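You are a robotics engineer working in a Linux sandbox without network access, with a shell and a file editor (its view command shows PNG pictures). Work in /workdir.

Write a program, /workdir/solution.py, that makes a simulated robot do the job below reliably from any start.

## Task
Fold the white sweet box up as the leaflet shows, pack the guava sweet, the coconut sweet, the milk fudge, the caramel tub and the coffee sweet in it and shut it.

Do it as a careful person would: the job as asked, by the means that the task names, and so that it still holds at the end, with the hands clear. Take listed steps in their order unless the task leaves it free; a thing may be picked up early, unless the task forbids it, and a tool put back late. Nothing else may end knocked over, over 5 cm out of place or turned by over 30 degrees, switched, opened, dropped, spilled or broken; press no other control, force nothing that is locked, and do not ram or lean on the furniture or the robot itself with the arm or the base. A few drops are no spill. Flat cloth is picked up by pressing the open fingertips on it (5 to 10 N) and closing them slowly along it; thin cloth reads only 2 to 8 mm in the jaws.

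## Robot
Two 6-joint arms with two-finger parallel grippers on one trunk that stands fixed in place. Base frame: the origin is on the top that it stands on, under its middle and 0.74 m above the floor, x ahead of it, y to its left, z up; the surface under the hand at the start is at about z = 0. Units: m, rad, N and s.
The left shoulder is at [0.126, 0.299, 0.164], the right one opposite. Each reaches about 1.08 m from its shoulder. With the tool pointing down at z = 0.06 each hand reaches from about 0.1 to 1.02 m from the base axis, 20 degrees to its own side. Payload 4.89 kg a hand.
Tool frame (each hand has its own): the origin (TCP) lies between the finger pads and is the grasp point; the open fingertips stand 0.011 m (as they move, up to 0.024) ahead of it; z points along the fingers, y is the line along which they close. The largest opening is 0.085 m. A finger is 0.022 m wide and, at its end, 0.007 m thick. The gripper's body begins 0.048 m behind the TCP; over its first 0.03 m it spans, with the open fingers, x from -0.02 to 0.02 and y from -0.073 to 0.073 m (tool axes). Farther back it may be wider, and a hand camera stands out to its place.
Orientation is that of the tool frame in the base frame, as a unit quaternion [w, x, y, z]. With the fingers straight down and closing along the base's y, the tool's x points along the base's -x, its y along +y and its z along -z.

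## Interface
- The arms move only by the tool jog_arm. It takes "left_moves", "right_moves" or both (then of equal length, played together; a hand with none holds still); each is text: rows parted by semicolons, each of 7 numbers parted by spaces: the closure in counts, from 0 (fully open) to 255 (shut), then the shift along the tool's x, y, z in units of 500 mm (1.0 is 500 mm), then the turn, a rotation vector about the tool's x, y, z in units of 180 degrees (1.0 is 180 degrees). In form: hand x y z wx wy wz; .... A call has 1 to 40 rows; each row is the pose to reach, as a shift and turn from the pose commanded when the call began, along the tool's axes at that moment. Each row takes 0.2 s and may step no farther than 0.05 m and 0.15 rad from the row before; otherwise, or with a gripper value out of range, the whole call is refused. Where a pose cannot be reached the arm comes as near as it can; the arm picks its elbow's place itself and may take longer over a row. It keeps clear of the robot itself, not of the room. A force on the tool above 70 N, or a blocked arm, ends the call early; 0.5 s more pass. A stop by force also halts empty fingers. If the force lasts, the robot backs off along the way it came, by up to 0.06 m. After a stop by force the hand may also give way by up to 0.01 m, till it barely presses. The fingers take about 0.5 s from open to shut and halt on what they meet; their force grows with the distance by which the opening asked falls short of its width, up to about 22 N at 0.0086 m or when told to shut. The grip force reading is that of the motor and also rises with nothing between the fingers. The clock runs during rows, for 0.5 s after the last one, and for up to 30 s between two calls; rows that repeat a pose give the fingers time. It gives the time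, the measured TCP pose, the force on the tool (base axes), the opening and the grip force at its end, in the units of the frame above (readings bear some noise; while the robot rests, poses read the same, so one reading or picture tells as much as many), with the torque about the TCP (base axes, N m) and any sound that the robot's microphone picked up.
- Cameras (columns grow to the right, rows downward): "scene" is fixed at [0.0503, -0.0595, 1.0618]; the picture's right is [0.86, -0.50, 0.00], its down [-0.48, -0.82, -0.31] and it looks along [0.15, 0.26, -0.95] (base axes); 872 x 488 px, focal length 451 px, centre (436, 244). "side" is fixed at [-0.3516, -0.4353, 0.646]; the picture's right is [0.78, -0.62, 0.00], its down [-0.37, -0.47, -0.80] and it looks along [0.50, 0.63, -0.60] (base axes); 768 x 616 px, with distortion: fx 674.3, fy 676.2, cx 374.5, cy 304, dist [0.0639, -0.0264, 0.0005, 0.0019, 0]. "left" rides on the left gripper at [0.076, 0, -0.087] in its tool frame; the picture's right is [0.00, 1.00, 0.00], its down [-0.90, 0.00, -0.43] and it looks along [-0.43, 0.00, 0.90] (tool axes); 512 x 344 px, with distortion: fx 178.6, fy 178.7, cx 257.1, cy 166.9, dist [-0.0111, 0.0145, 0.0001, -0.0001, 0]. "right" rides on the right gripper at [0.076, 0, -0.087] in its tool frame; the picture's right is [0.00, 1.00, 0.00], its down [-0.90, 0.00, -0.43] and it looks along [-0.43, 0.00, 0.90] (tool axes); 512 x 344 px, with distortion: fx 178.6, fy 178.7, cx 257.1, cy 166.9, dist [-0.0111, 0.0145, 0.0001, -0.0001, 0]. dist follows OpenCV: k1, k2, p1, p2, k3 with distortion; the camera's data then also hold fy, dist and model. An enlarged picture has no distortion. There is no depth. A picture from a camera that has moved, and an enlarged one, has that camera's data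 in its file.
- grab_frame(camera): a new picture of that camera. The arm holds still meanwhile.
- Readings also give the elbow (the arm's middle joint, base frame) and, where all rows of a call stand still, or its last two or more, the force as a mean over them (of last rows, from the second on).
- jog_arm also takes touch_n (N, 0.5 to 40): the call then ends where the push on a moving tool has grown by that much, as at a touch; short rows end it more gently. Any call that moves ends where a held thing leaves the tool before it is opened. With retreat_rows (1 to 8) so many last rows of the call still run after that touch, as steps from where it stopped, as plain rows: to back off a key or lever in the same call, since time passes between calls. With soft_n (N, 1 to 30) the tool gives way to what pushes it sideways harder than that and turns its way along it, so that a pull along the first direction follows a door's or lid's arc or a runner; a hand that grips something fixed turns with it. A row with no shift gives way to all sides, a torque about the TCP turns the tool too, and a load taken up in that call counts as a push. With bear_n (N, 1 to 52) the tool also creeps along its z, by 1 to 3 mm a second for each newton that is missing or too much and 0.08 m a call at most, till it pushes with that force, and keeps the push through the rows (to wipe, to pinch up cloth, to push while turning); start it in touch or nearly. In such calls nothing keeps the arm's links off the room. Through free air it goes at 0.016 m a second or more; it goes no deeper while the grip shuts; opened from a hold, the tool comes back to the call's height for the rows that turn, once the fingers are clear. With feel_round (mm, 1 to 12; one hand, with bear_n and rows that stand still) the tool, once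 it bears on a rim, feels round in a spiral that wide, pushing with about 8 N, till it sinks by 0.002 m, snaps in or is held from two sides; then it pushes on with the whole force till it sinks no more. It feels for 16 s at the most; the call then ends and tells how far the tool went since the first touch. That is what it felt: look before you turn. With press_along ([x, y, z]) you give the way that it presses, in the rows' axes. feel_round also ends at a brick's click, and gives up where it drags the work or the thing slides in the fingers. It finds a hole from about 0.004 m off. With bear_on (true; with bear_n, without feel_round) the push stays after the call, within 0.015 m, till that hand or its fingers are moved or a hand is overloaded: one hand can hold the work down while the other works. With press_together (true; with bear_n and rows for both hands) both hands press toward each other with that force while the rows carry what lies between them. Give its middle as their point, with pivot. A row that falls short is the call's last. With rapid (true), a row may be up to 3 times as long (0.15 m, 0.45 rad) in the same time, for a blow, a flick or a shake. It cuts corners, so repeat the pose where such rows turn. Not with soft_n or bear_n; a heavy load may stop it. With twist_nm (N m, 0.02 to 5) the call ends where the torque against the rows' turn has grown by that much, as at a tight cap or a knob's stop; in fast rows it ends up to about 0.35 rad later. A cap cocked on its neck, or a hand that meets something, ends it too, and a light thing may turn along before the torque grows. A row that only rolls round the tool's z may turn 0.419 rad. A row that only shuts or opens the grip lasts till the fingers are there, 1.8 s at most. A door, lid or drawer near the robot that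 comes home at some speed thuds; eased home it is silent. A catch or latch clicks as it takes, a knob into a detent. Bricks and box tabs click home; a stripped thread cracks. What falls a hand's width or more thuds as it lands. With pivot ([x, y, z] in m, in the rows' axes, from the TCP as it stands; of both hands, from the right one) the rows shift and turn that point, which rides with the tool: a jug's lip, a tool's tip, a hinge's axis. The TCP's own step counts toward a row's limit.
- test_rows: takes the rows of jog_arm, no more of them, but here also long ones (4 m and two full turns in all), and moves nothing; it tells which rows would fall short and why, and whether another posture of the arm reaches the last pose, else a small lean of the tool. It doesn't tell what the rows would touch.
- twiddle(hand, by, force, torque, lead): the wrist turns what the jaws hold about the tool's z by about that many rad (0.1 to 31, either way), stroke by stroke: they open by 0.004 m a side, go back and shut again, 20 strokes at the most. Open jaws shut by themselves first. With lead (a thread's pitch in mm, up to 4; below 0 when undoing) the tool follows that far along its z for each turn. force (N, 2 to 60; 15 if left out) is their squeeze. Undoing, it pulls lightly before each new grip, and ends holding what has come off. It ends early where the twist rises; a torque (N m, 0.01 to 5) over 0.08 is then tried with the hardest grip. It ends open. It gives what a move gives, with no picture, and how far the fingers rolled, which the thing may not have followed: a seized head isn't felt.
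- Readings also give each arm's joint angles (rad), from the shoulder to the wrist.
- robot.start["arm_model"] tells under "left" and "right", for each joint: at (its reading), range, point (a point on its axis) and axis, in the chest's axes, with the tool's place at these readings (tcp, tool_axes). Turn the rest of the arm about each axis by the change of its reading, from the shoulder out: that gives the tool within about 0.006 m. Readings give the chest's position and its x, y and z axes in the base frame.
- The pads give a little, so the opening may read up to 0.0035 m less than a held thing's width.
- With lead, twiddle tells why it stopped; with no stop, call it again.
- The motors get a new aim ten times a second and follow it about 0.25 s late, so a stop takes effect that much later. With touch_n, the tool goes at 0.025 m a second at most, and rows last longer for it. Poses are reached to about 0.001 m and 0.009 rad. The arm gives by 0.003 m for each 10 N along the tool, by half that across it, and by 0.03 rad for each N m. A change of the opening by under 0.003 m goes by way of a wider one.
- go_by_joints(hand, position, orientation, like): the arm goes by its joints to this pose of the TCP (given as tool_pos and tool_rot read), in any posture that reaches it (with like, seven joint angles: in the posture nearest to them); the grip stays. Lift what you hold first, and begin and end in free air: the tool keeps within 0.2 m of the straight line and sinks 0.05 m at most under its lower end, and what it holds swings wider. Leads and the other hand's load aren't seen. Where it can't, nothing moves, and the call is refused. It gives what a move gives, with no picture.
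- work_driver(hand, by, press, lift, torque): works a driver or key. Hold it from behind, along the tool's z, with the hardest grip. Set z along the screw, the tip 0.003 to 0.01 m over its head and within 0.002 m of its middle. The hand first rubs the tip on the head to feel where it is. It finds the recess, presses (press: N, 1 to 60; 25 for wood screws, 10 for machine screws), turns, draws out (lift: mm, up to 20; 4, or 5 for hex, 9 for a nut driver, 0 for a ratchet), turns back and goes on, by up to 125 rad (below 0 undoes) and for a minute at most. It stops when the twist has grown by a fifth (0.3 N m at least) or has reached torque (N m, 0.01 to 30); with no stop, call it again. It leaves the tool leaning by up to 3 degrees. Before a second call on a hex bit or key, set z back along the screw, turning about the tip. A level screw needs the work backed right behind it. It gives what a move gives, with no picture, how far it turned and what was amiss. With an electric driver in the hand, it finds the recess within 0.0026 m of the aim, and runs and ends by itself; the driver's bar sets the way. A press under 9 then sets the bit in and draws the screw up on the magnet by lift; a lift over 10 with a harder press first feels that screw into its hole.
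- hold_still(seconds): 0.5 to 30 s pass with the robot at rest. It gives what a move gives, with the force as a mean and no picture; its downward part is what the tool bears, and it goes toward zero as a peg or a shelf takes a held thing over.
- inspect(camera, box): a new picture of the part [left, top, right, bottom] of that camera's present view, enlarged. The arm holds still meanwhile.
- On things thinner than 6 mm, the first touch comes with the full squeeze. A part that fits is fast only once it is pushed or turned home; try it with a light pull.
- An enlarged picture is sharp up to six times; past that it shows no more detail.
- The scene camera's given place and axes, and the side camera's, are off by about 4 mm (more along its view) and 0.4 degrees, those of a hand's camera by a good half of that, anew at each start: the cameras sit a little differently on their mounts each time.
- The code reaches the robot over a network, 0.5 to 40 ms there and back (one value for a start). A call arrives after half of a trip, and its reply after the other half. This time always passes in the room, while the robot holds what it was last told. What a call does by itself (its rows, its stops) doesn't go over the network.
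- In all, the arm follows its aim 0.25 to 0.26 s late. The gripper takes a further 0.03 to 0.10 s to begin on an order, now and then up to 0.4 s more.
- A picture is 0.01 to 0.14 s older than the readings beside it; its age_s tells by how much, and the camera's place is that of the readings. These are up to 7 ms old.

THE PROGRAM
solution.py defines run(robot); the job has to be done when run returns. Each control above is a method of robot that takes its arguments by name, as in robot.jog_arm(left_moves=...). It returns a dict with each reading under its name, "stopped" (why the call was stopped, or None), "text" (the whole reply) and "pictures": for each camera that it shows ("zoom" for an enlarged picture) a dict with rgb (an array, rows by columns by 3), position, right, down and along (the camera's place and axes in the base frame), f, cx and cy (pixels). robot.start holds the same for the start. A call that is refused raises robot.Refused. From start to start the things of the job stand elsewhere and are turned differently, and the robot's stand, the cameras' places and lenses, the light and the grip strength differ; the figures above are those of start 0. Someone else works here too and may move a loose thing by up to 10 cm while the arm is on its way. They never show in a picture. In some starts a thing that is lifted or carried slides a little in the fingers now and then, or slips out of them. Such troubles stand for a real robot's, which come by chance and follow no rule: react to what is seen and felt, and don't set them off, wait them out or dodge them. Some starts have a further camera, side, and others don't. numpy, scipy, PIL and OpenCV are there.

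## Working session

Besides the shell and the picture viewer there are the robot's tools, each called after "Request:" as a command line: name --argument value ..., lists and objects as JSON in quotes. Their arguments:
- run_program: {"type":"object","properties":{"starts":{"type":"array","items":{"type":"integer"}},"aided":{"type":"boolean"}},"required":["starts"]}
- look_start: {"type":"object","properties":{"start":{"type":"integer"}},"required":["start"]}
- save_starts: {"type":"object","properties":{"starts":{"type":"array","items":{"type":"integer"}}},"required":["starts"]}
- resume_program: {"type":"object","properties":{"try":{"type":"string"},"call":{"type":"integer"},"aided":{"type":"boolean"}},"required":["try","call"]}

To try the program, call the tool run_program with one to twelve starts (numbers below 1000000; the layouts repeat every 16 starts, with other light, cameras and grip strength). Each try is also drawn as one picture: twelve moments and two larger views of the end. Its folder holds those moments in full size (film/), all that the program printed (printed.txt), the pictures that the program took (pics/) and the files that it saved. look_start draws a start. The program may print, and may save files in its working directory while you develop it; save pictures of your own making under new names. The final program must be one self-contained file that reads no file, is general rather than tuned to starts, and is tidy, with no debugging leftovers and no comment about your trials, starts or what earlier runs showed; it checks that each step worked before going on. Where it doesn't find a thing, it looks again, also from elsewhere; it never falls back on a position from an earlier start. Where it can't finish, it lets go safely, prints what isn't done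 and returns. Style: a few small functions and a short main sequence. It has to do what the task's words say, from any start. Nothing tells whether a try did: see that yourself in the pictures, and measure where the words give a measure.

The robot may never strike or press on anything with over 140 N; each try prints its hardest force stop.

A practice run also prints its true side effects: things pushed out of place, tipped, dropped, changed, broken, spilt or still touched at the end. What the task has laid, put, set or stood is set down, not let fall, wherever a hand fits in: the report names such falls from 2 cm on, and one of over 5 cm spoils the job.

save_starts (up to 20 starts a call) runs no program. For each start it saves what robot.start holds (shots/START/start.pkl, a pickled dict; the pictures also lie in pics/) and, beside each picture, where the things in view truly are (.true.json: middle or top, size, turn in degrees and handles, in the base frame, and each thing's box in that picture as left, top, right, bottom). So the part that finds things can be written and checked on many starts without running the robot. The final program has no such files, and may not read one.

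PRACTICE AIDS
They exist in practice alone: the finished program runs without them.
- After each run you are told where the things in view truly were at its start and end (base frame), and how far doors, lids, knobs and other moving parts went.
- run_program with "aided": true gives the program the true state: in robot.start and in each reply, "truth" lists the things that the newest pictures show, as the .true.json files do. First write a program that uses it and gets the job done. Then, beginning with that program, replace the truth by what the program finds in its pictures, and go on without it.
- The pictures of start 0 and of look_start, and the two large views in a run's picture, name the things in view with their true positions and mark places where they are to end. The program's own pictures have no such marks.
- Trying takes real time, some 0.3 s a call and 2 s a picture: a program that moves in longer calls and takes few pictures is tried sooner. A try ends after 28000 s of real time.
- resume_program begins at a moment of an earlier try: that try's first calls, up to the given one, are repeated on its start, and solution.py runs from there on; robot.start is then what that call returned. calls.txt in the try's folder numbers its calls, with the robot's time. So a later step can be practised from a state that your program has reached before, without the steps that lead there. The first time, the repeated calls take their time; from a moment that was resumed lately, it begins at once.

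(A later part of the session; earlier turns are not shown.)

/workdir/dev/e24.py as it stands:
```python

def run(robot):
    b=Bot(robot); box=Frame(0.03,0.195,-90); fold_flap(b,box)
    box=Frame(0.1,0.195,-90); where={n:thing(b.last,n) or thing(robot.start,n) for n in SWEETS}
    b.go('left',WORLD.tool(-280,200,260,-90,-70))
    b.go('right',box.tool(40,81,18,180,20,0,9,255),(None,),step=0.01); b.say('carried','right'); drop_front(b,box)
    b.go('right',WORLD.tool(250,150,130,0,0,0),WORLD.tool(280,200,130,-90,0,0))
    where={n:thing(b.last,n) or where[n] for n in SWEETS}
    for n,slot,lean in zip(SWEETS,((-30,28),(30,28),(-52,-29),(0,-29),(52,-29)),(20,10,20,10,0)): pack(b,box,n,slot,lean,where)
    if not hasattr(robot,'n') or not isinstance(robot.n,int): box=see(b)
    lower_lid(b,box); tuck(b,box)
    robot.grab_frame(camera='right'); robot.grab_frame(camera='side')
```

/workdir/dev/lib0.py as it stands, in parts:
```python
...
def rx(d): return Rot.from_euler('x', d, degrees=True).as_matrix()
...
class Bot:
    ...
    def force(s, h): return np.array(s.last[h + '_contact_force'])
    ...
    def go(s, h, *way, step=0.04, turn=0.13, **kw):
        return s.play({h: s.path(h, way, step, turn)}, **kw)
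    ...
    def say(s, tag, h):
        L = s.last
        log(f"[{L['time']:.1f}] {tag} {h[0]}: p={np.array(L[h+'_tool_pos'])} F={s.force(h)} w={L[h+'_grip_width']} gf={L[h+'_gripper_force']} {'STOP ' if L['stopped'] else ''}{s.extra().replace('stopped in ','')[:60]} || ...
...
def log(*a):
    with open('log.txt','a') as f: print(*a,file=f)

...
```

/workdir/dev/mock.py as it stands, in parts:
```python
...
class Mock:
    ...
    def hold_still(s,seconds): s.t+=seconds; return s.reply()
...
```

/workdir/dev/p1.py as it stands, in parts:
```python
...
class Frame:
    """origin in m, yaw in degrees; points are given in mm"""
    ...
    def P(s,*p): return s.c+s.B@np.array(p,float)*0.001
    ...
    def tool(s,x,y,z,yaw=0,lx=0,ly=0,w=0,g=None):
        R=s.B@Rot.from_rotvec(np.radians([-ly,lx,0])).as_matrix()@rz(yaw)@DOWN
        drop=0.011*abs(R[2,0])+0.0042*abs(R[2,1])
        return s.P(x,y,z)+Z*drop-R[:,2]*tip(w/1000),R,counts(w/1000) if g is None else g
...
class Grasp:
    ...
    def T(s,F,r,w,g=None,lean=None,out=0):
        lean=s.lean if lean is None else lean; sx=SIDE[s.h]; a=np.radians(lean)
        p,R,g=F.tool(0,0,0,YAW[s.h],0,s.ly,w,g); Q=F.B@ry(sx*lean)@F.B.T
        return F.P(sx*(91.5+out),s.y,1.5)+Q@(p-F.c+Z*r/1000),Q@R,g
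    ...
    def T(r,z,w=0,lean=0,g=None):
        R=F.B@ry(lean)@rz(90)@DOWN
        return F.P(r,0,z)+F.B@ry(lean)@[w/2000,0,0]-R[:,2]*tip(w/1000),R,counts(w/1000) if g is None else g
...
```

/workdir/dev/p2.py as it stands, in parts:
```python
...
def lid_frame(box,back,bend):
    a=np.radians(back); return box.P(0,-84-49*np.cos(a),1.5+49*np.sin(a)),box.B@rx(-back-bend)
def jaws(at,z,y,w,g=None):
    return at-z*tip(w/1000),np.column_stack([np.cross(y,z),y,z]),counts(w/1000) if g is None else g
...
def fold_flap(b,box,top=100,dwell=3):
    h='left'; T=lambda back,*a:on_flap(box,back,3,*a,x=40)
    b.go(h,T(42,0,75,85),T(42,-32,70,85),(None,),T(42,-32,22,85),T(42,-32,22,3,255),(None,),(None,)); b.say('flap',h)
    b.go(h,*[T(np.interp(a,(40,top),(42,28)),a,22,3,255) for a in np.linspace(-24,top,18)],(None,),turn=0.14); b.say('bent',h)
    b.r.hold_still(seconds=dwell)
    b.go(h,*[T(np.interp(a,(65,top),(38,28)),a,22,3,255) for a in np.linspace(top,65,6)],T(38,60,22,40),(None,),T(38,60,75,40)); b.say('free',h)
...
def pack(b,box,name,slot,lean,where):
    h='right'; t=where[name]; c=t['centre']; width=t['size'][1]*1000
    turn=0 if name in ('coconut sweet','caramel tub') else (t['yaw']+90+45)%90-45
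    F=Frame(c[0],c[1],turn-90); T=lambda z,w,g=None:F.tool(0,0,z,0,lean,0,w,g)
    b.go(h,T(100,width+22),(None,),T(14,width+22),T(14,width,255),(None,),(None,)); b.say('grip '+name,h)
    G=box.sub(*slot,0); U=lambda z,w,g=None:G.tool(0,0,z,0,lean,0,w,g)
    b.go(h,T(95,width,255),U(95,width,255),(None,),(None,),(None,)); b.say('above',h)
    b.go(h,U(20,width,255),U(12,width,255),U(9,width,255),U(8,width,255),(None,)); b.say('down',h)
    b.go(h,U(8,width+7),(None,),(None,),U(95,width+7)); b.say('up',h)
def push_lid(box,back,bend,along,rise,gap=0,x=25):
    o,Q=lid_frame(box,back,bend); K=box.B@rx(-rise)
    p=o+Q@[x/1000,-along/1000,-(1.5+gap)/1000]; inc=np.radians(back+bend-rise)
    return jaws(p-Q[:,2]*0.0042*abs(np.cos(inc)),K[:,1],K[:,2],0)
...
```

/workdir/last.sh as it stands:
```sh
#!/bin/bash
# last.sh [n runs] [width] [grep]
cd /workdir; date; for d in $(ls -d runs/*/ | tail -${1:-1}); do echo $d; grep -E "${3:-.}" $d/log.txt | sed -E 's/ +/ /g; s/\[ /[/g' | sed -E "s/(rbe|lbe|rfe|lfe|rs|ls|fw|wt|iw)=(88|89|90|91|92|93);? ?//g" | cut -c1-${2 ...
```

View /workdir/pics/side040.png

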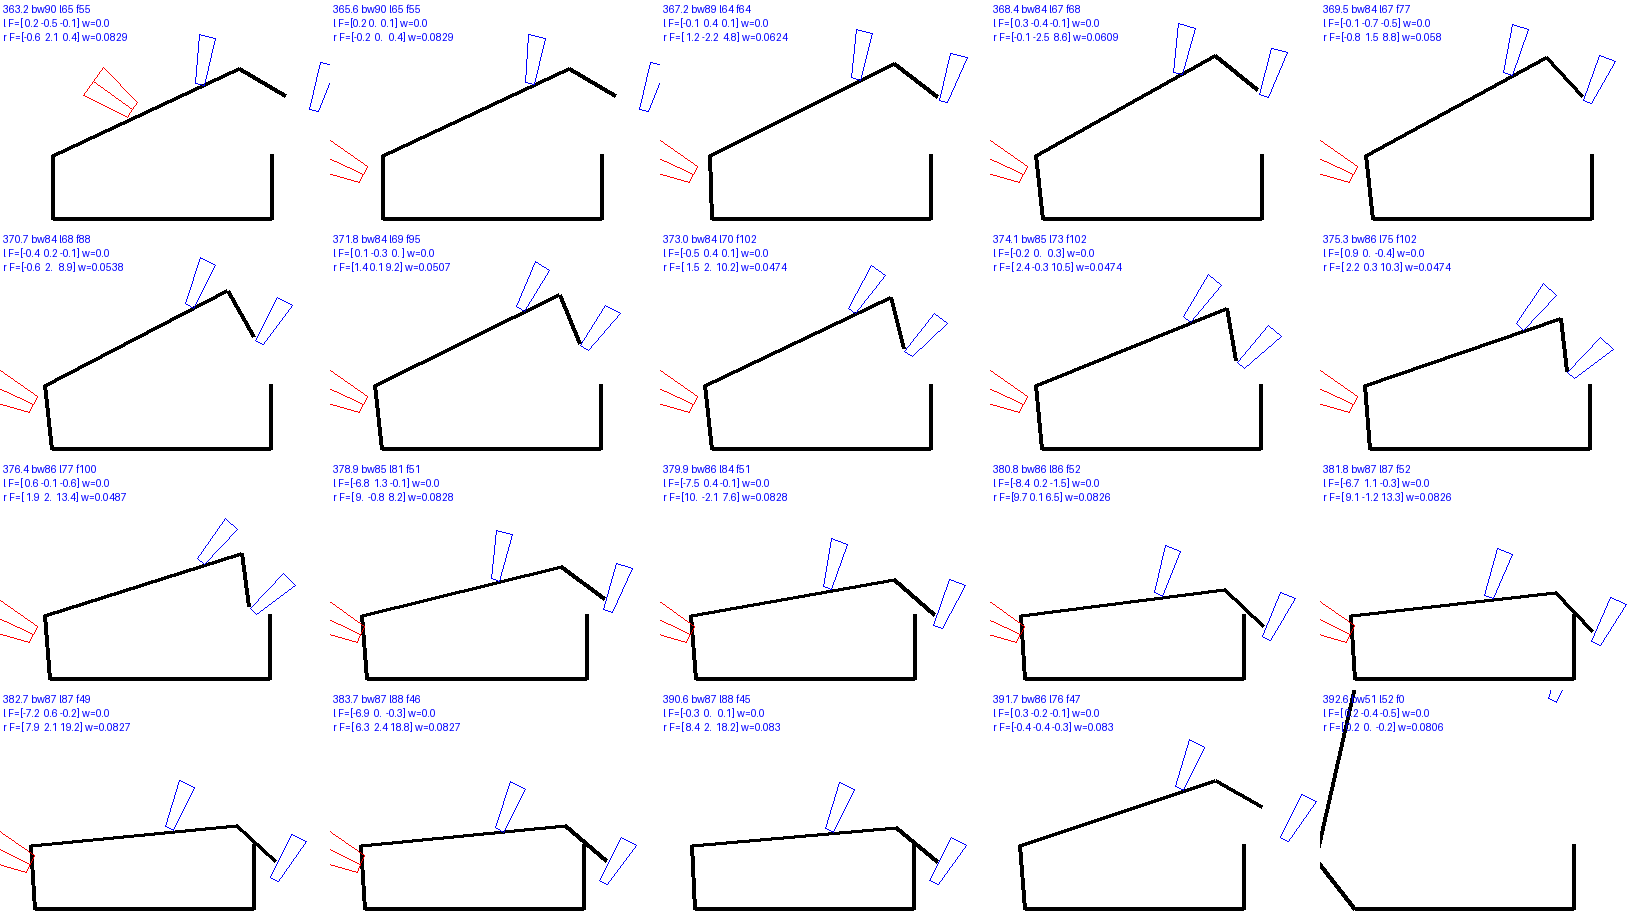

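```bash
cd /workdir; python3 - <<'E'
s=open('dev/p2.py').read()
a=s.index("def push_lid")
s=s[:a]+'''def push_lid(box,back,bend,along,rise,gap=0,x=0):
    o,Q=lid_frame(box,back,bend); K=box.B@rx(-rise)
    p=o+Q@[x/1000,-along/1000,-(1.5+gap)/1000]; inc=np.radians(back+bend-rise)
    return jaws(p-Q[:,2]*0.0042*abs(np.cos(inc)),K[:,1],K[:,2],0)
def on_lid(box,slope,a,tilt,w,out=0):
    o,Q=lid_frame(box,88,92-slope); K=Q@rx(tilt)
    return jaws(o+Q@[0,(a-158)/1000,-0.0015]+K[:,2]*w/2000-K[:,1]*out/1000,K[:,1],K[:,2],w)
def fork(box,slope,fold,tilt,out=0,r=24):
    t,c=np.radians([tilt,tilt+fold]); a=-r*np.cos(c)/np.cos(t)
    return on_lid(box,slope,a,tilt,a*np.sin(t)+r*np.sin(c)+3,out)
def lower_lid(b,box):
    h='left'; T=lambda *a:push_lid(box,*a)
    F=lambda y,z:box.tool(0,86+8.4+y,z,90,0,40)
    b.go('right',F(30,100),(None,),F(10,18),F(0,18),(None,)); b.say('fence','right')
    b.go(h,T(35,0,250,8,0),T(0,0,230,0,10),T(0,0,140,0,10),T(20,0,120,0),T(45,0,100,8),(None,)); b.say('behind',h)
    for seg in (((60,5),(75,10),(88,15),(90,25),(90,37)),((90,47),),((90,54),(90,60),(90,66))):
        b.go(h,*[T(back,bend,np.interp(bend,(25,66),(100,70)),8+(back+bend-45)*0.2) for back,bend in seg],(None,),step=0.015); b.say(f's{seg[-1]}',h); log('     R',b.force('right'))
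        if np.linalg.norm(b.force(h))>12: return
    b.go('right',F(30,45),F(60,100),box.tool(0,130,125,0,0,10,60))
def tuck(b,box):
    h='right'; V=lambda *a,**k:fork(box,*a,**k)
    b.go(h,V(24,58,68,25),V(24,58,68,8),V(24,58,68,2),(None,)); b.say('on lid',h)
    B=lambda y,z:jaws(box.P(0,y,z),box.B@rx(-25)[:,1],box.B@rx(-25)[:,2],0)
    b.go('left',push_lid(box,90,66,50,30,12),B(-105,75),B(-100,36),B(-92,36),B(-88,36),(None,)); b.say('back fence','left')
    for a in ((23,60,67),(22,70,60),(21,82,51),(20,93,43),(19,103,36),(16,103,36),(13,103,36),(11.5,101,37)):
        b.go(h,V(*a),(None,),(None,)); b.say(f'v{a}',h); log('     L',b.force('left'))
    b.go(h,on_lid(box,11,23,50,36),on_lid(box,10,24,70,36),on_lid(box,9,25,88,30),on_lid(box,9,25,88,0),(None,)); b.say('let flap go',h)
    for s in (5,2,0,-1):
        b.go(h,on_lid(box,s,25,90-s,0),(None,)); b.say(f'press{s}',h)
    b.r.hold_still(seconds=5)
    b.go('left',B(-120,40),B(-200,100)); b.say('off','left')
    b.go(h,on_lid(box,-1,25,91,0,20),(None,)); b.say('off',h); b.go(h,on_lid(box,-1,25,91,0,90)); b.say('off',h)
    b.last=b.r.hold_still(seconds=15); b.say('later',h)
'''
s=s.replace("T(14,width+22),T(14,width,255)","T(11.5,width+22),T(11.5,width,255)").replace("U(20,width,255),U(12,width,255),U(9,width,255),U(8,width,255)","U(20,width,255),U(10,width,255),U(7,width,255),U(6,width,255)").replace("b.go(h,U(8,width+7)","b.go(h,U(6,width+7)")
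open('dev/p2.py','w').write(s)
e=open('dev/e24.py').read().replace("box=Frame(0.03,0.195,-90); fold_flap(b,box)","")
open('dev/e24.py','w').write(e)
E
cat dev/lib0.py dev/p1.py dev/p2.py dev/e24.py > solution.py; grep " 287" runs/039_start12/calls.txt; cd dev; python3 mock.py 039_start12:287.1 2>&1 | tail -40
```

```text
121 287.1 s jog_arm
TIGHT 26 (-0.047, 'palm/table', 'left', 7, ((-0.288), (0.196), (-0.013))) ['run:356', 'lower_lid:327', 'go:61']
TIGHT 31 (0.033, 'f1/f2(o)', 'right', 4, ((0.151), (0.196), (0.124))) ['run:356', 'tuck:334', 'go:61']
start 039_start12:287.1 time 120 calls 48
```

Request:
resume_program --try "039_start12" --call 121 --aided true

```text
start 12: the program ran to its end; ended at 413 s after 52 calls; force stops 0; side effects: none; picture: runs/041_start12/film.png
truly, at the start (base frame, m): white sweet box middle [0.085, 0.176, 0.002], turned -179.0 degrees; guava sweet middle [0.299, 0.297, 0.018], turned -86.0 degrees; white sweet box inside top [0.085, 0.175, 0.003], turned -179.0 degrees; coconut sweet middle [0.299, 0.207, 0.018], turned -90.0 degrees; milk fudge middle [0.298, 0.117, 0.018], turned -96.0 degrees; caramel tub middle [0.298, 0.027, 0.018], turned -90.0 degrees; coffee sweet middle [0.298, -0.063, 0.018], turned -87.0 degrees; sweet box leaflet middle [0.513, 0.045, 0.133], turned -73.0 degrees; yellow face cloth middle [0.356, 0.613, 0.02], its own corners [[0.258, 0.627, 0.003], [0.335, 0.555, 0.003], [0.529, 0.632, 0.003], [0.325, 0.723, 0.005]], 34% lying open; sweets board middle [0.298, 0.117, 0.005], turned -90.0 degrees; white sweet box left front ear middle [0.2, 0.288, 0.002], turned to -0.0 degrees (shut 90.0, open 0.0); white sweet box left back ear middle [0.203, 0.07, 0.002], turned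 to 0.0 degrees (shut 90.0, open 0.0); white sweet box left lid wing middle [0.195, -0.037, 0.002], turned to 0.0 degrees (shut 90.0, open 0.0)
truly, at the end (base frame, m): white sweet box middle [0.107, 0.194, 0.002], turned 90.0 degrees; white sweet box inside top [0.105, 0.194, 0.003], turned 90.0 degrees; coffee sweet middle [0.134, 0.166, 0.012], turned -90.0 degrees; white sweet box wall top middle [0.188, 0.195, 0.051], turned to 87.3 degrees (shut 90.0, open 0.0); white sweet box lid middle [0.1, 0.194, 0.049], turned to 93.7 degrees (shut 90.0, open 0.0); white sweet box lid flap middle [0.18, 0.195, 0.027], turned to 86.0 degrees (shut 90.0, open 0.0); white sweet box inner wall middle [0.184, 0.195, 0.027], turned to 91.9 degrees (shut 90.0, open 0.0); white sweet box front wall middle [0.191, 0.195, 0.026], turned to 89.4 degrees (shut 90.0, open 0.0); white sweet box left front ear middle [0.188, 0.133, 0.026], turned to 89.6 degrees (shut 90.0, open 0.0); white sweet box back wall middle [0.022, 0.194, 0.026], turned to 87.5 degrees (shut 90.0, open 0.0); white sweet box right lid wing middle [0.103, 0.281, 0.03], turned to 90.5 degrees (shut 90.0, open 0.0); white sweet box left lid wing middle [0.103, 0.107, 0.03], turned to 88.4 degrees (shut 90.0, open 0.0); white sweet box right side middle [0.107, 0.286, 0.026], turned to 90.2 degrees (shut 90.0, open 0.0); white sweet box left side middle [0.107, 0.103, 0.026], turned to 90.6 degrees (shut 90.0, open 0.0); white sweet box right back ear middle [0.026, 0.258, 0.026], turned to 89.4 degrees (shut 90.0, open 0.0); white sweet box left back ear middle [0.026, 0.131, 0.026], turned to 89.5 degrees (shut 90.0, open 0.0)
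truly, parts that move: white sweet box left front ear turns from 90 (shut) to 0 (open) degrees: -0 at the start, -0 to 89.6 on the way, 89.6 at the end; white sweet box left back ear turns from 90 (shut) to 0 (open) degrees: 0 at the start, 0 to 93 on the way, 89.5 at the end; white sweet box left lid wing turns from 90 (shut) to 0 (open) degrees: 0 at the start, 0 to 88.9 on the way, 88.4 at the end; white sweet box wall top turns from 90 (shut) to 0 (open) degrees: 87.9 at the start, 87.2 to 88 on the way, 87.3 at the end; white sweet box inner wall turns from 90 (shut) to 0 (open) degrees: 92.7 at the start, 91.7 to 92.7 on the way, 91.9 at the end; white sweet box front wall turns from 90 (shut) to 0 (open) degrees: 89.5 at the start, 89.4 to 89.7 on the way, 89.4 at the end; white sweet box left side turns from 90 (shut) to 0 (open) degrees: 90.1 at the start, 90.1 to 90.7 on the way, 90.6 at the end; white sweet box lid flap turns from 90 (shut) to 0 (open) degrees: -34.7 at the start, -34.7 to 99.5 on the way, 86 at the end
```

```bash
cd /workdir; ./last.sh 1 200 | grep -vE "\] (grip|down|up) "; python3 dev/side.py 041 358 420 left,right x0=-0.01,z1=0.17,H=230
```

```text
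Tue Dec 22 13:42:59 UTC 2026
runs/041_start12/
restored /workdir/runs/039_start12/states.txt
[292.0] carried r: p=[0.1811 0.1481 0.0447] F=[0.7 -0.7 -0.1] w=0.0098 gf=38.8 || BOX [100, 195, 2] 90 t0; bw=37
[293.4] let go r: p=[0.1807 0.1469 0.1059] F=[-0.4 0.5 0.5] w=0.0364 gf=0.0 || BOX [101, 195, 2] 90 t0; wt=87; lf=56
[304.9] above r: p=[0.1305 0.2171 0.1201] F=[0.6 -0.1 -1.1] w=0.0361 gf=38.9 || BOX [101, 195, 2] 90 t0; wt=87; bw=37
[315.7] above r: p=[0.1292 0.1575 0.1197] F=[0.9 -0.1 0.5] w=0.0337 gf=39.1 || BOX [106, 195, 2] 90 t0; wt=87; bw=37; 
[326.0] above r: p=[0.0697 0.241 0.1172] F=[0. 0.1 -0.9] w=0.0476 gf=38.6 || BOX [106, 195, 2] 90 t0; bw=37; wt=87; rlw=91; l=2
 SHORT right 0.0047 
[336.3] above r: p=[0.071 0.1877 0.1152] F=[-0.1 -0.6 -0.4] w=0.044 gf=38.4 || BOX [106, 195, 2] 90 t0; bw=37; wt=87; l=2
[346.5] above r: p=[0.0694 0.1402 0.115 ] F=[-0.9 -0.2 0.2] w=0.0477 gf=38.9 || BOX [106, 195, 2] 90 t0; bw=37; llw=89; wt=87; 
[354.4] fence r: p=[0.2166 0.1938 0.0438] F=[0.2 0. -0.4] w=0.0001 gf=29.3 || BOX [106, 195, 2] 90 t0; wt=87; lf=56
[358.1] behind l: p=[-0.1091 0.195 0.1083] F=[-0.3 0.1 -0.5] w=0.0002 gf=31.4 || BOX [106, 195, 2] 90 t0; wt=87; l=2; lf=56; rlw=91; llw=89
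[361.9] s(90, 37) l: p=[0.0527 0.1947 0.1344] F=[-0.8 -0.2 1.6] w=0.0002 gf=31.1 || BOX [107, 194, 2] 90 t0; l=35; wt=87; lf=56; rlw=91; llw=89; bw=90
 R [0.5 0.4 1.6]
[363.1] s(90, 47) l: p=[0.0608 0.1949 0.1199] F=[-0.5 -0.5 1.5] w=0.0002 gf=30.8 || BOX [107, 194, 2] 90 t0; l=46; wt=87; rlw=91; llw=89; bw=90; lf=56
 R [0. -0.6 -0.2]
[364.4] s(90, 66) l: p=[0.0628 0.1955 0.0945] F=[-0.4 -0.3 2.6] w=0.0002 gf=31.1 || BOX [107, 194, 2] 90 t0; wt=87; l=65; lf=56; bw=90; rlw=91; 
 R [-0.1 -0.1 0.3]
[370.1] on lid r: p=[0.1582 0.1975 0.1238] F=[-0.8 -0.4 0.6] w=0.0578 gf=0.1 || BOX [107, 194, 2] 90 t0; lf=56; l=65; wt=87; bw=90; rlw=91; llw=89
[372.1] back fence l: p=[-0.0042 0.195 0.0456] F=[0.7 0.6 0.3] w=0.0002 gf=31.7 || BOX [107, 194, 2] 90 t0; lf=56; bw=90; l=64; wt=87; rlw=91
[373.2] v(23, 60, 67) r: p=[0.1595 0.197 0.1191] F=[1.5 -0.7 0.3] w=0.0572 gf=0.8 || BOX [107, 194, 2] 90 t0; lf=61; bw=90; wt=87; l=66; rlw=91
 L [0.3 -0.1 0.4]
[374.6] v(22, 70, 60) r: p=[0.1654 0.1956 0.1155] F=[0.4 -0.5 0.3] w=0.0478 gf=0.0 || BOX [107, 194, 2] 90 t0; lf=63; bw=89; wt=87; l=71; 
 L [0.2 0. 0.3]
[375.9] v(21, 82, 51) r: p=[0.1699 0.1951 0.1131] F=[1.8 -0.3 0.9] w=0.0414 gf=0.3 || BOX [106, 194, 2] 90 t0; lf=71; bw=87; wt=87; l=74; 
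 L [-0.4 0.1 0.4]
[377.3] v(20, 93, 43) r: p=[0.1734 0.1944 0.1097] F=[2.2 0.6 1.4] w=0.0366 gf=0.8 || BOX [106, 194, 2] 90 t0; lf=81; bw=86; wt=87; l=76; 
 L [-1.9 -1. -0.5]
[378.6] v(19, 103, 36) r: p=[0.1751 0.1944 0.1056] F=[3.5 -1.5 -0.2] w=0.0327 gf=1.3 || BOX [106, 194, 2] 90 t0; lf=92; bw=86; wt=87; l=77; 
 L [-3.3 -0.3 -2.1]
[379.8] v(16, 103, 36) r: p=[0.1786 0.1949 0.0976] F=[2.6 0.7 1.3] w=0.0324 gf=1.2 || BOX [106, 194, 2] 90 t0; lf=90; bw=86; wt=87; l=79; 
 L [-2.3 0. -0.5]
[380.9] v(13, 103, 36) r: p=[0.1804 0.1949 0.0889] F=[2.8 -0.3 1.1] w=0.033 gf=1.4 || BOX [106, 194, 2] 90 t0; lf=92; bw=86; wt=87; l=82; 
 L [-2.1 -0.2 -0.8]
[382.1] v(11.5, 101, 37) r: p=[0.1816 0.1957 0.0854] F=[1.4 -0.8 -0.8] w=0.0325 gf=0.4 || BOX [106, 194, 2] 90 t0; lf=92; bw=86; wt=87; l=83
 L [-2.2 -1. 0.2]
[384.6] let flap go r: p=[0.1473 0.1947 0.0956] F=[-0.3 -0.1 0.2] w=0.0 gf=31.5 || BOX [107, 194, 2] 90 t0; bw=87; lf=91; l=85; wt=87; 
[385.6] press5 r: p=[0.1522 0.1951 0.0874] F=[0.1 -0.5 0.1] w=0.0 gf=31.1 || BOX [107, 194, 2] 90 t0; bw=87; wt=87; lf=90; l=88; 
[386.5] press2 r: p=[0.1528 0.1962 0.0804] F=[-0.4 -0.5 -0.9] w=0.0 gf=31.7 || BOX [107, 194, 2] 90 t0; bw=87; wt=87; lf=88; l=91; 
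[387.5] press0 r: p=[0.1528 0.1963 0.0768] F=[0.2 0.9 0.9] w=0.0 gf=29.0 || BOX [107, 194, 2] 90 t0; bw=87; wt=87; lf=87; l=92; 
[388.4] press-1 r: p=[0.1534 0.1952 0.0734] F=[0.3 -0.1 0.9] w=0.0 gf=31.0 || BOX [107, 194, 2] 90 t0; bw=88; wt=87; lf=86; l=94; 
[395.3] off l: p=[-0.1164 0.1957 0.1097] F=[1. 0.2 -0.3] w=0.0002 gf=31.7 || BOX [107, 194, 2] 90 t0; wt=87; lf=86; l=94; rlw=90; llw=88; 
[396.3] off r: p=[0.1543 0.1947 0.0935] F=[-0.4 -0.1 -0.4] w=0.0 gf=31.4 || BOX [107, 194, 2] 90 t0; wt=87; l=94; lf=86; rlw=90; llw=88; 
[397.2] off r: p=[0.1519 0.1948 0.1652] F=[-0.1 0.8 0.1] w=0.0 gf=32.0 || BOX [107, 194, 2] 90 t0; wt=87; l=94; lf=86; bw=88; rlw=90; llw=88
[412.8] later r: p=[0.152 0.195 0.1649] F=[0.1 -0.5 0.3] w=0.0 gf=32.1 || BOX [107, 194, 2] 90 t0; wt=87; l=94; lf=86; bw=88; rlw=90; llw=88
```

View /workdir/pics/side041.png

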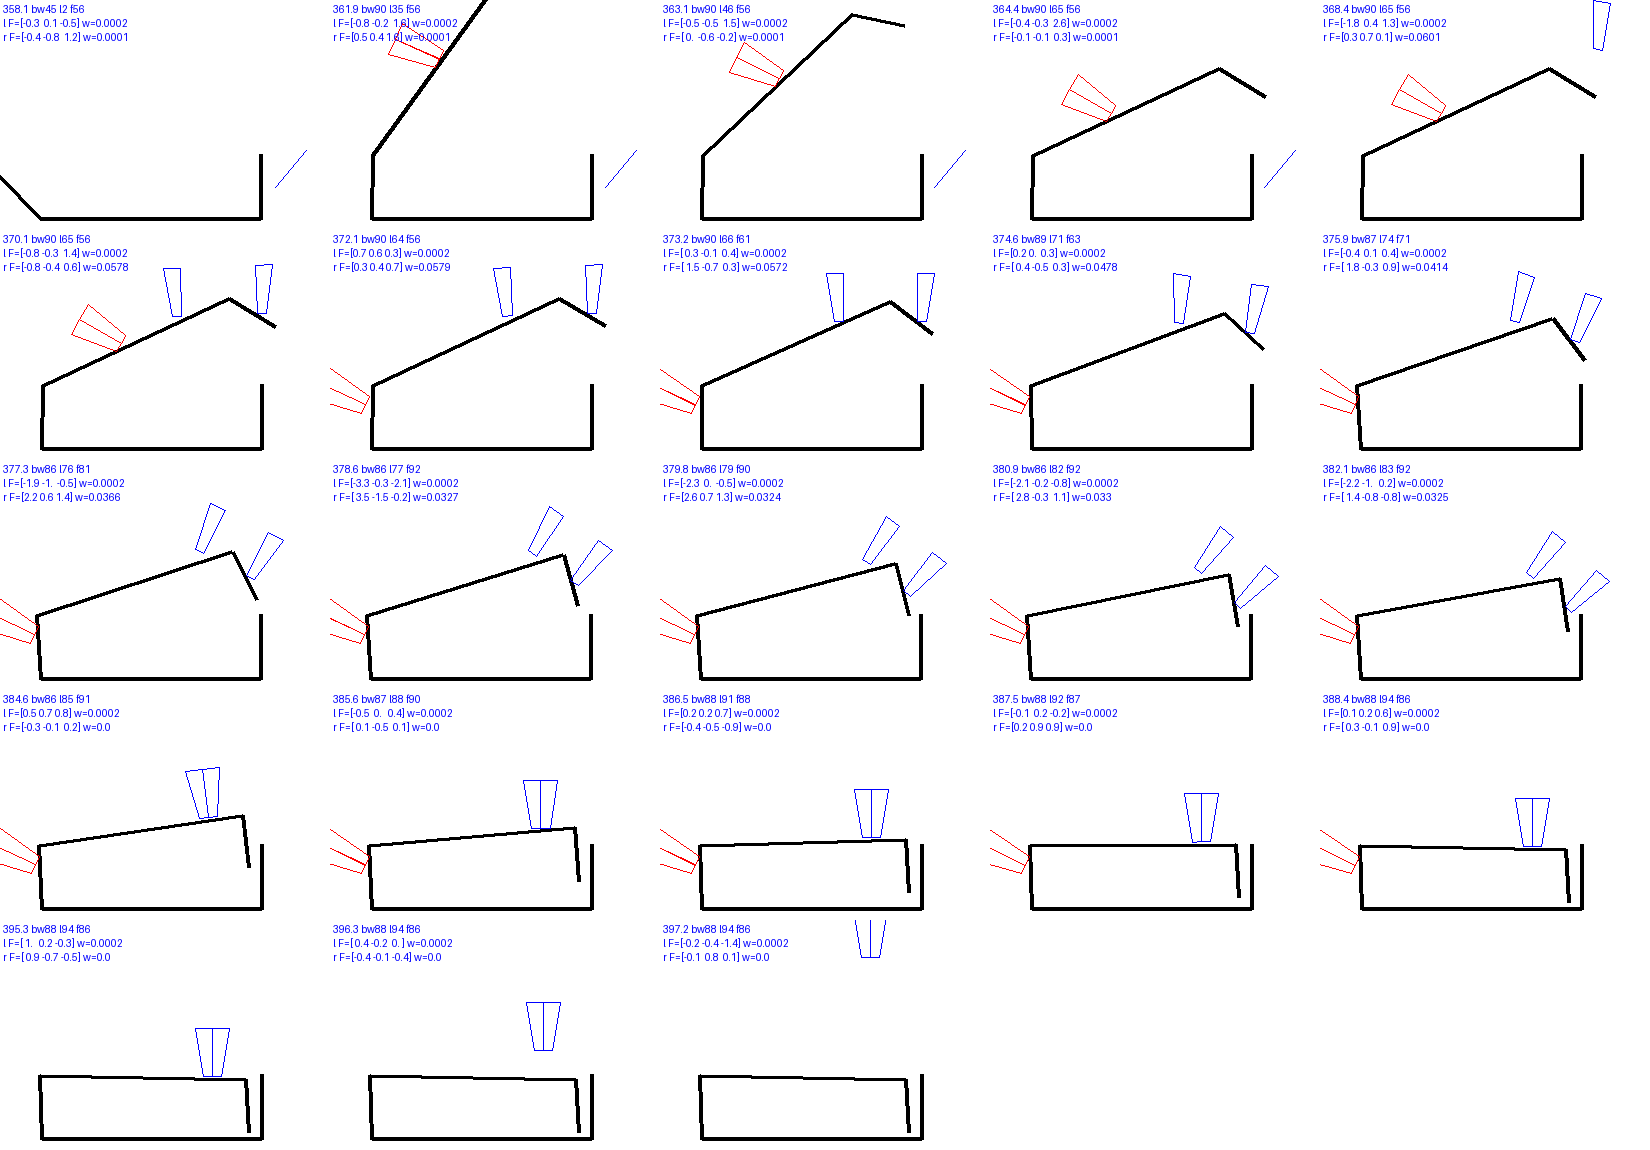

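```bash
cd /workdir; ls dev runs | head -120; wc -l dev/*.py; cat dev/lib0.py
```

```text
dev:
e1.py
e10.py
e11.py
e12.py
e13.py
e14.py
e15.py
e16.py
e17.py
e18.py
e19.py
e2.py
e20.py
e21.py
e22.py
e23.py
e24.py
e25.py
e3.py
e4.py
e5.py
e6.py
e7.py
e8.py
e9.py
k1.py
k2.py
k3.py
k4.py
k5.py
k6.py
kin.py
lib0.py
mock.py
o1.py
o2.py
o20.py
o21.py
o22.py
o23.py
o24.py
o2h.py
o3.py
o4.py
o5.py
o6.py
o7.py
o8.py
o9.py
opt.py
p1.py
p2.py
replay.py
side.py
stops.py
tools.py

runs:
002_start14
003_start14
004_start12
005_start12
006_start12
007_start12
008_start12
009_start13
010_start12
011_start12
012_start12
013_start12
014_start12
015_start12
016_start12
017_start12
018_start12
018_start13
018_start15
019_start12
020_start12
021_start12
022_start12
023_start12
024_start12
025_start12
026_start12
027_start12
028_start12
029_start12
030_start12
031_start12
032_start12
033_start12
034_start12
035_start12
036_start12
037_start12
038_start12
039_start12
040_start12
041_start12
   14 dev/e1.py
   42 dev/e10.py
   33 dev/e11.py
   22 dev/e12.py
   24 dev/e13.py
    2 dev/e14.py
    2 dev/e15.py
    2 dev/e16.py
   20 dev/e17.py
    7 dev/e18.py
    4 dev/e19.py
   25 dev/e2.py
   11 dev/e20.py
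    4 dev/e21.py
   12 dev/e22.py
    7 dev/e23.py
   12 dev/e24.py
    5 dev/e25.py
   18 dev/e3.py
   21 dev/e4.py
   22 dev/e5.py
   25 dev/e6.py
   10 dev/e7.py
   24 dev/e8.py
   11 dev/e9.py
   33 dev/k1.py
   32 dev/k2.py
   27 dev/k3.py
   16 dev/k4.py
   11 dev/k5.py
   16 dev/k6.py
   73 dev/kin.py
  116 dev/lib0.py
   59 dev/mock.py
   15 dev/o1.py
   19 dev/o2.py
   16 dev/o20.py
   14 dev/o21.py
   10 dev/o22.py
   17 dev/o23.py
   15 dev/o24.py
   18 dev/o2h.py
   13 dev/o3.py
   31 dev/o4.py
   33 dev/o5.py
   24 dev/o6.py
   43 dev/o7.py
   25 dev/o8.py
   24 dev/o9.py
   45 dev/opt.py
  147 dev/p1.py
   82 dev/p2.py
   24 dev/replay.py
   26 dev/side.py
    7 dev/stops.py
   29 dev/tools.py
 1439 total
import numpy as np, cv2, time
from PIL import Image
from scipy.spatial.transform import Rotation as Rot
np.set_printoptions(precision=4, suppress=True, linewidth=200)

def qmat(q): return Rot.from_quat([q[1], q[2], q[3], q[0]]).as_matrix()
def mquat(R):
    x, y, z, w = Rot.from_matrix(R).as_quat(); return [float(w), float(x), float(y), float(z)]
def rx(d): return Rot.from_euler('x', d, degrees=True).as_matrix()
def ry(d): return Rot.from_euler('y', d, degrees=True).as_matrix()
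def rz(d): return Rot.from_euler('z', d, degrees=True).as_matrix()
DOWN = np.diag([-1., 1., -1.])
def unit(v): v = np.asarray(v, float); return v / np.linalg.norm(v)

class Bot:
    def __init__(s, robot):
        s.r = robot; s.last = robot.start; s.cmd = {}; s.grip = {}
        for h in ('left', 'right'):
            s.sync(h); s.grip[h] = int(np.clip(round((0.085 - s.last[h + '_grip_width']) / 0.085 * 255), 0, 255))
        if s.last['time'] > 0:
            import glob, json
            for f in sorted(glob.glob('/workdir/runs/*/states.txt'))[::-1]:
                m = [r for r in map(json.loads, open(f)) if 'cmd' in r and abs(r['time'] - s.last['time']) < 0.06 and all(np.abs(np.array(r[h + '_tool_pos']) - s.last[h + '_tool_pos']).max() < 5e-4 for h in s.cmd)]
                if m:
                    s.cmd = {h: (np.array(v[0]), np.array(v[1])) for h, v in m[0]['cmd'].items()}; s.grip = m[0]['grip']; log('restored', f); break
    def pose(s, h): return np.array(s.last[h + '_tool_pos']), qmat(s.last[h + '_tool_rot'])
    def sync(s, h): s.cmd[h] = s.pose(h)
    def force(s, h): return np.array(s.last[h + '_contact_force'])
    def rows(s, h, path):
        p0, R0 = s.cmd[h]; out = []
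        for p, R, g in path:
            d = R0.T @ (p - p0) / 0.5; w = Rot.from_matrix(R0.T @ R).as_rotvec() / np.pi
            out.append(f"{int(g)} " + " ".join(f"{v:.6f}" for v in np.r_[d, w]))
        return ";".join(out)
    def path(s, h, way, step=0.04, turn=0.13):
        p0, R0 = s.cmd[h]; g = s.grip[h]; out = []
        for w in way:
            p = p0 if w[0] is None else np.asarray(w[0], float); R = R0 if len(w) < 2 or w[1] is None else w[1]
            if len(w) > 2 and w[2] is not None: g = w[2]
            rv = Rot.from_matrix(R0.T @ R).as_rotvec()
            n = max(1, int(np.ceil(max(np.linalg.norm(p - p0) / step, np.linalg.norm(rv) / turn) - 1e-6)))
            for i in range(1, n + 1): out.append((p0 + (p - p0) * i / n, R0 @ Rot.from_rotvec(rv * i / n).as_matrix(), g))
            p0, R0 = p, R
        return out
    def play(s, paths, **kw):
        n = max(len(p) for p in paths.values())
        paths = {h: p + [p[-1]] * (n - len(p)) for h, p in paths.items()}
        for i in range(0, n, 40):
            s.last = s.r.jog_arm(**{h + '_moves': s.rows(h, p[i:i + 40]) for h, p in paths.items()}, **kw)
            for h, p in paths.items():
                e = p[i:i + 40][-1]; s.cmd[h] = e[:2]; s.grip[h] = e[2]
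                err = np.linalg.norm(s.pose(h)[0] - e[0])
                if s.last['stopped'] or err > 0.012 or 'bear_n' in kw or 'soft_n' in kw: s.sync(h)
                if err > 0.004 and np.linalg.norm(s.force(h)) < 3 and not s.last['stopped'] and not kw: log('  SHORT', h, round(err, 4), s.extra())
            if s.last['stopped']:
                for h in s.cmd: s.sync(h)
            keep(dict(s.last, cmd=s.cmd, grip=s.grip))
            if s.last['stopped']: break
        return s.last
    def go(s, h, *way, step=0.04, turn=0.13, **kw):
        return s.play({h: s.path(h, way, step, turn)}, **kw)
    def extra(s):
        keys = ('time', 'left_', 'right_', 'chest', 'left joints', 'right joints', 'head')
        return ' | '.join(l for l in s.last['text'].split('\n') if not l.startswith(keys) and 'stops so far' not in l)
    def say(s, tag, h):
        L = s.last
        log(f"[{L['time']:.1f}] {tag} {h[0]}: p={np.array(L[h+'_tool_pos'])} F={s.force(h)} w={L[h+'_grip_width']} gf={L[h+'_gripper_force']} {'STOP ' if L['stopped'] else ''}{s.extra().replace('stopped in ','')[:60]} || {truth_line(L)}")
    def test(s, h, *way):
        return s.r.test_rows(**{h + '_moves': s.rows(h, [(np.asarray(w[0], float), w[1], s.grip[h]) for w in way])})

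def project(cam, P):
    P = np.asarray(P, float) - cam['position']
    z = P @ cam['along']; x = P @ cam['right'] / z; y = P @ cam['down'] / z
    if 'dist' in cam:
        k1, k2, p1, p2, k3 = cam['dist']; r2 = x * x + y * y; k = 1 + k1 * r2 + k2 * r2 ** 2 + k3 * r2 ** 3
        x, y = x * k + 2 * p1 * x * y + p2 * (r2 + 2 * x * x), y * k + p1 * (r2 + 2 * y * y) + 2 * p2 * x * y
    return np.stack([cam['cx'] + cam['f'] * x, cam['cy'] + cam.get('fy', cam['f']) * y], -1)

def zoom_on(robot, name, cam, P):
    uv = project(cam, P); lo = uv.min(0); hi = uv.max(0); H, W = cam['rgb'].shape[:2]
    return robot.inspect(camera=name, box=[int(max(lo[0], 0)), int(max(lo[1], 0)), int(min(hi[0] + 1, W)), int(min(hi[1] + 1, H))])

def truth_line(r):
    out = []
    for t in r.get('truth') or []:
        n = t['name']
        if n == 'white sweet box': out.append(f"BOX {[round(v*1000) for v in t['centre']]} {t['yaw']:.0f} t{t['tilt']}")
        elif 'now' in t and abs(t['now'])>0.7: out.append(f"{''.join(w[0] for w in n[16:].split())}={t['now']:.0f}")
    return '; '.join(out)
def thing(r, n): return next((t for t in r.get('truth') or [] if t['name'] == n), None)

def tip(w): return 0.0105 + np.sqrt(0.0575 ** 2 - (w / 2 - 0.0057) ** 2) - 0.044
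def counts(w): return int(np.clip(round(255 * (1 - w / 0.085)), 0, 255))
Z = np.array([0, 0, 1.])
def box_of(r):
    t = thing(r, 'white sweet box'); c = np.array(t['centre']); c[2] = 0; return c, rz(t['yaw'])
def crease_tool(u, phi, sgn):
    """tool axes: closing along u rolled up by phi degrees; tool y = sgn*u"""
    a = np.radians(phi); e = u * np.cos(a) + Z * np.sin(a); z = -Z * np.cos(a) + u * np.sin(a)
    y = sgn * e; return np.column_stack([np.cross(y, z), y, z]), e, z

def log(*a):
    with open('log.txt','a') as f: print(*a,file=f)

def blade(u, lean=0, side=0, mode='x'):
    v = np.cross(Z, u); x = {'x': -u, 'X': u, 'y': v, 'Y': -v}[mode]; R = np.column_stack([x, np.cross(-Z, x), -Z])
    return Rot.from_rotvec(u * np.radians(side)).as_matrix() @ Rot.from_rotvec(-v * np.radians(lean)).as_matrix() @ R
def both(b, L, R, step=0.04, turn=0.13, **kw):
    return b.play({'left': b.path('left', L, step, turn), 'right': b.path('right', R, step, turn)}, **kw)
def say2(b, tag):
    L = b.last; f = lambda h: f"{np.round(np.array(L[h+'_tool_pos'])*1000,1)} F{np.round(b.force(h),1)}"
    log(f"[{L['time']:.1f}] {tag} L{f('left')} R{f('right')} {'STOP ' if L['stopped'] else ''}{b.extra()[:70]} | {truth_line(L)}")

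def keep(r):
    import json
    with open('states.txt', 'a') as f: print(json.dumps({k: v for k, v in r.items() if k not in ('pictures', 'text')}, default=lambda a: np.asarray(a).tolist()), file=f)
```

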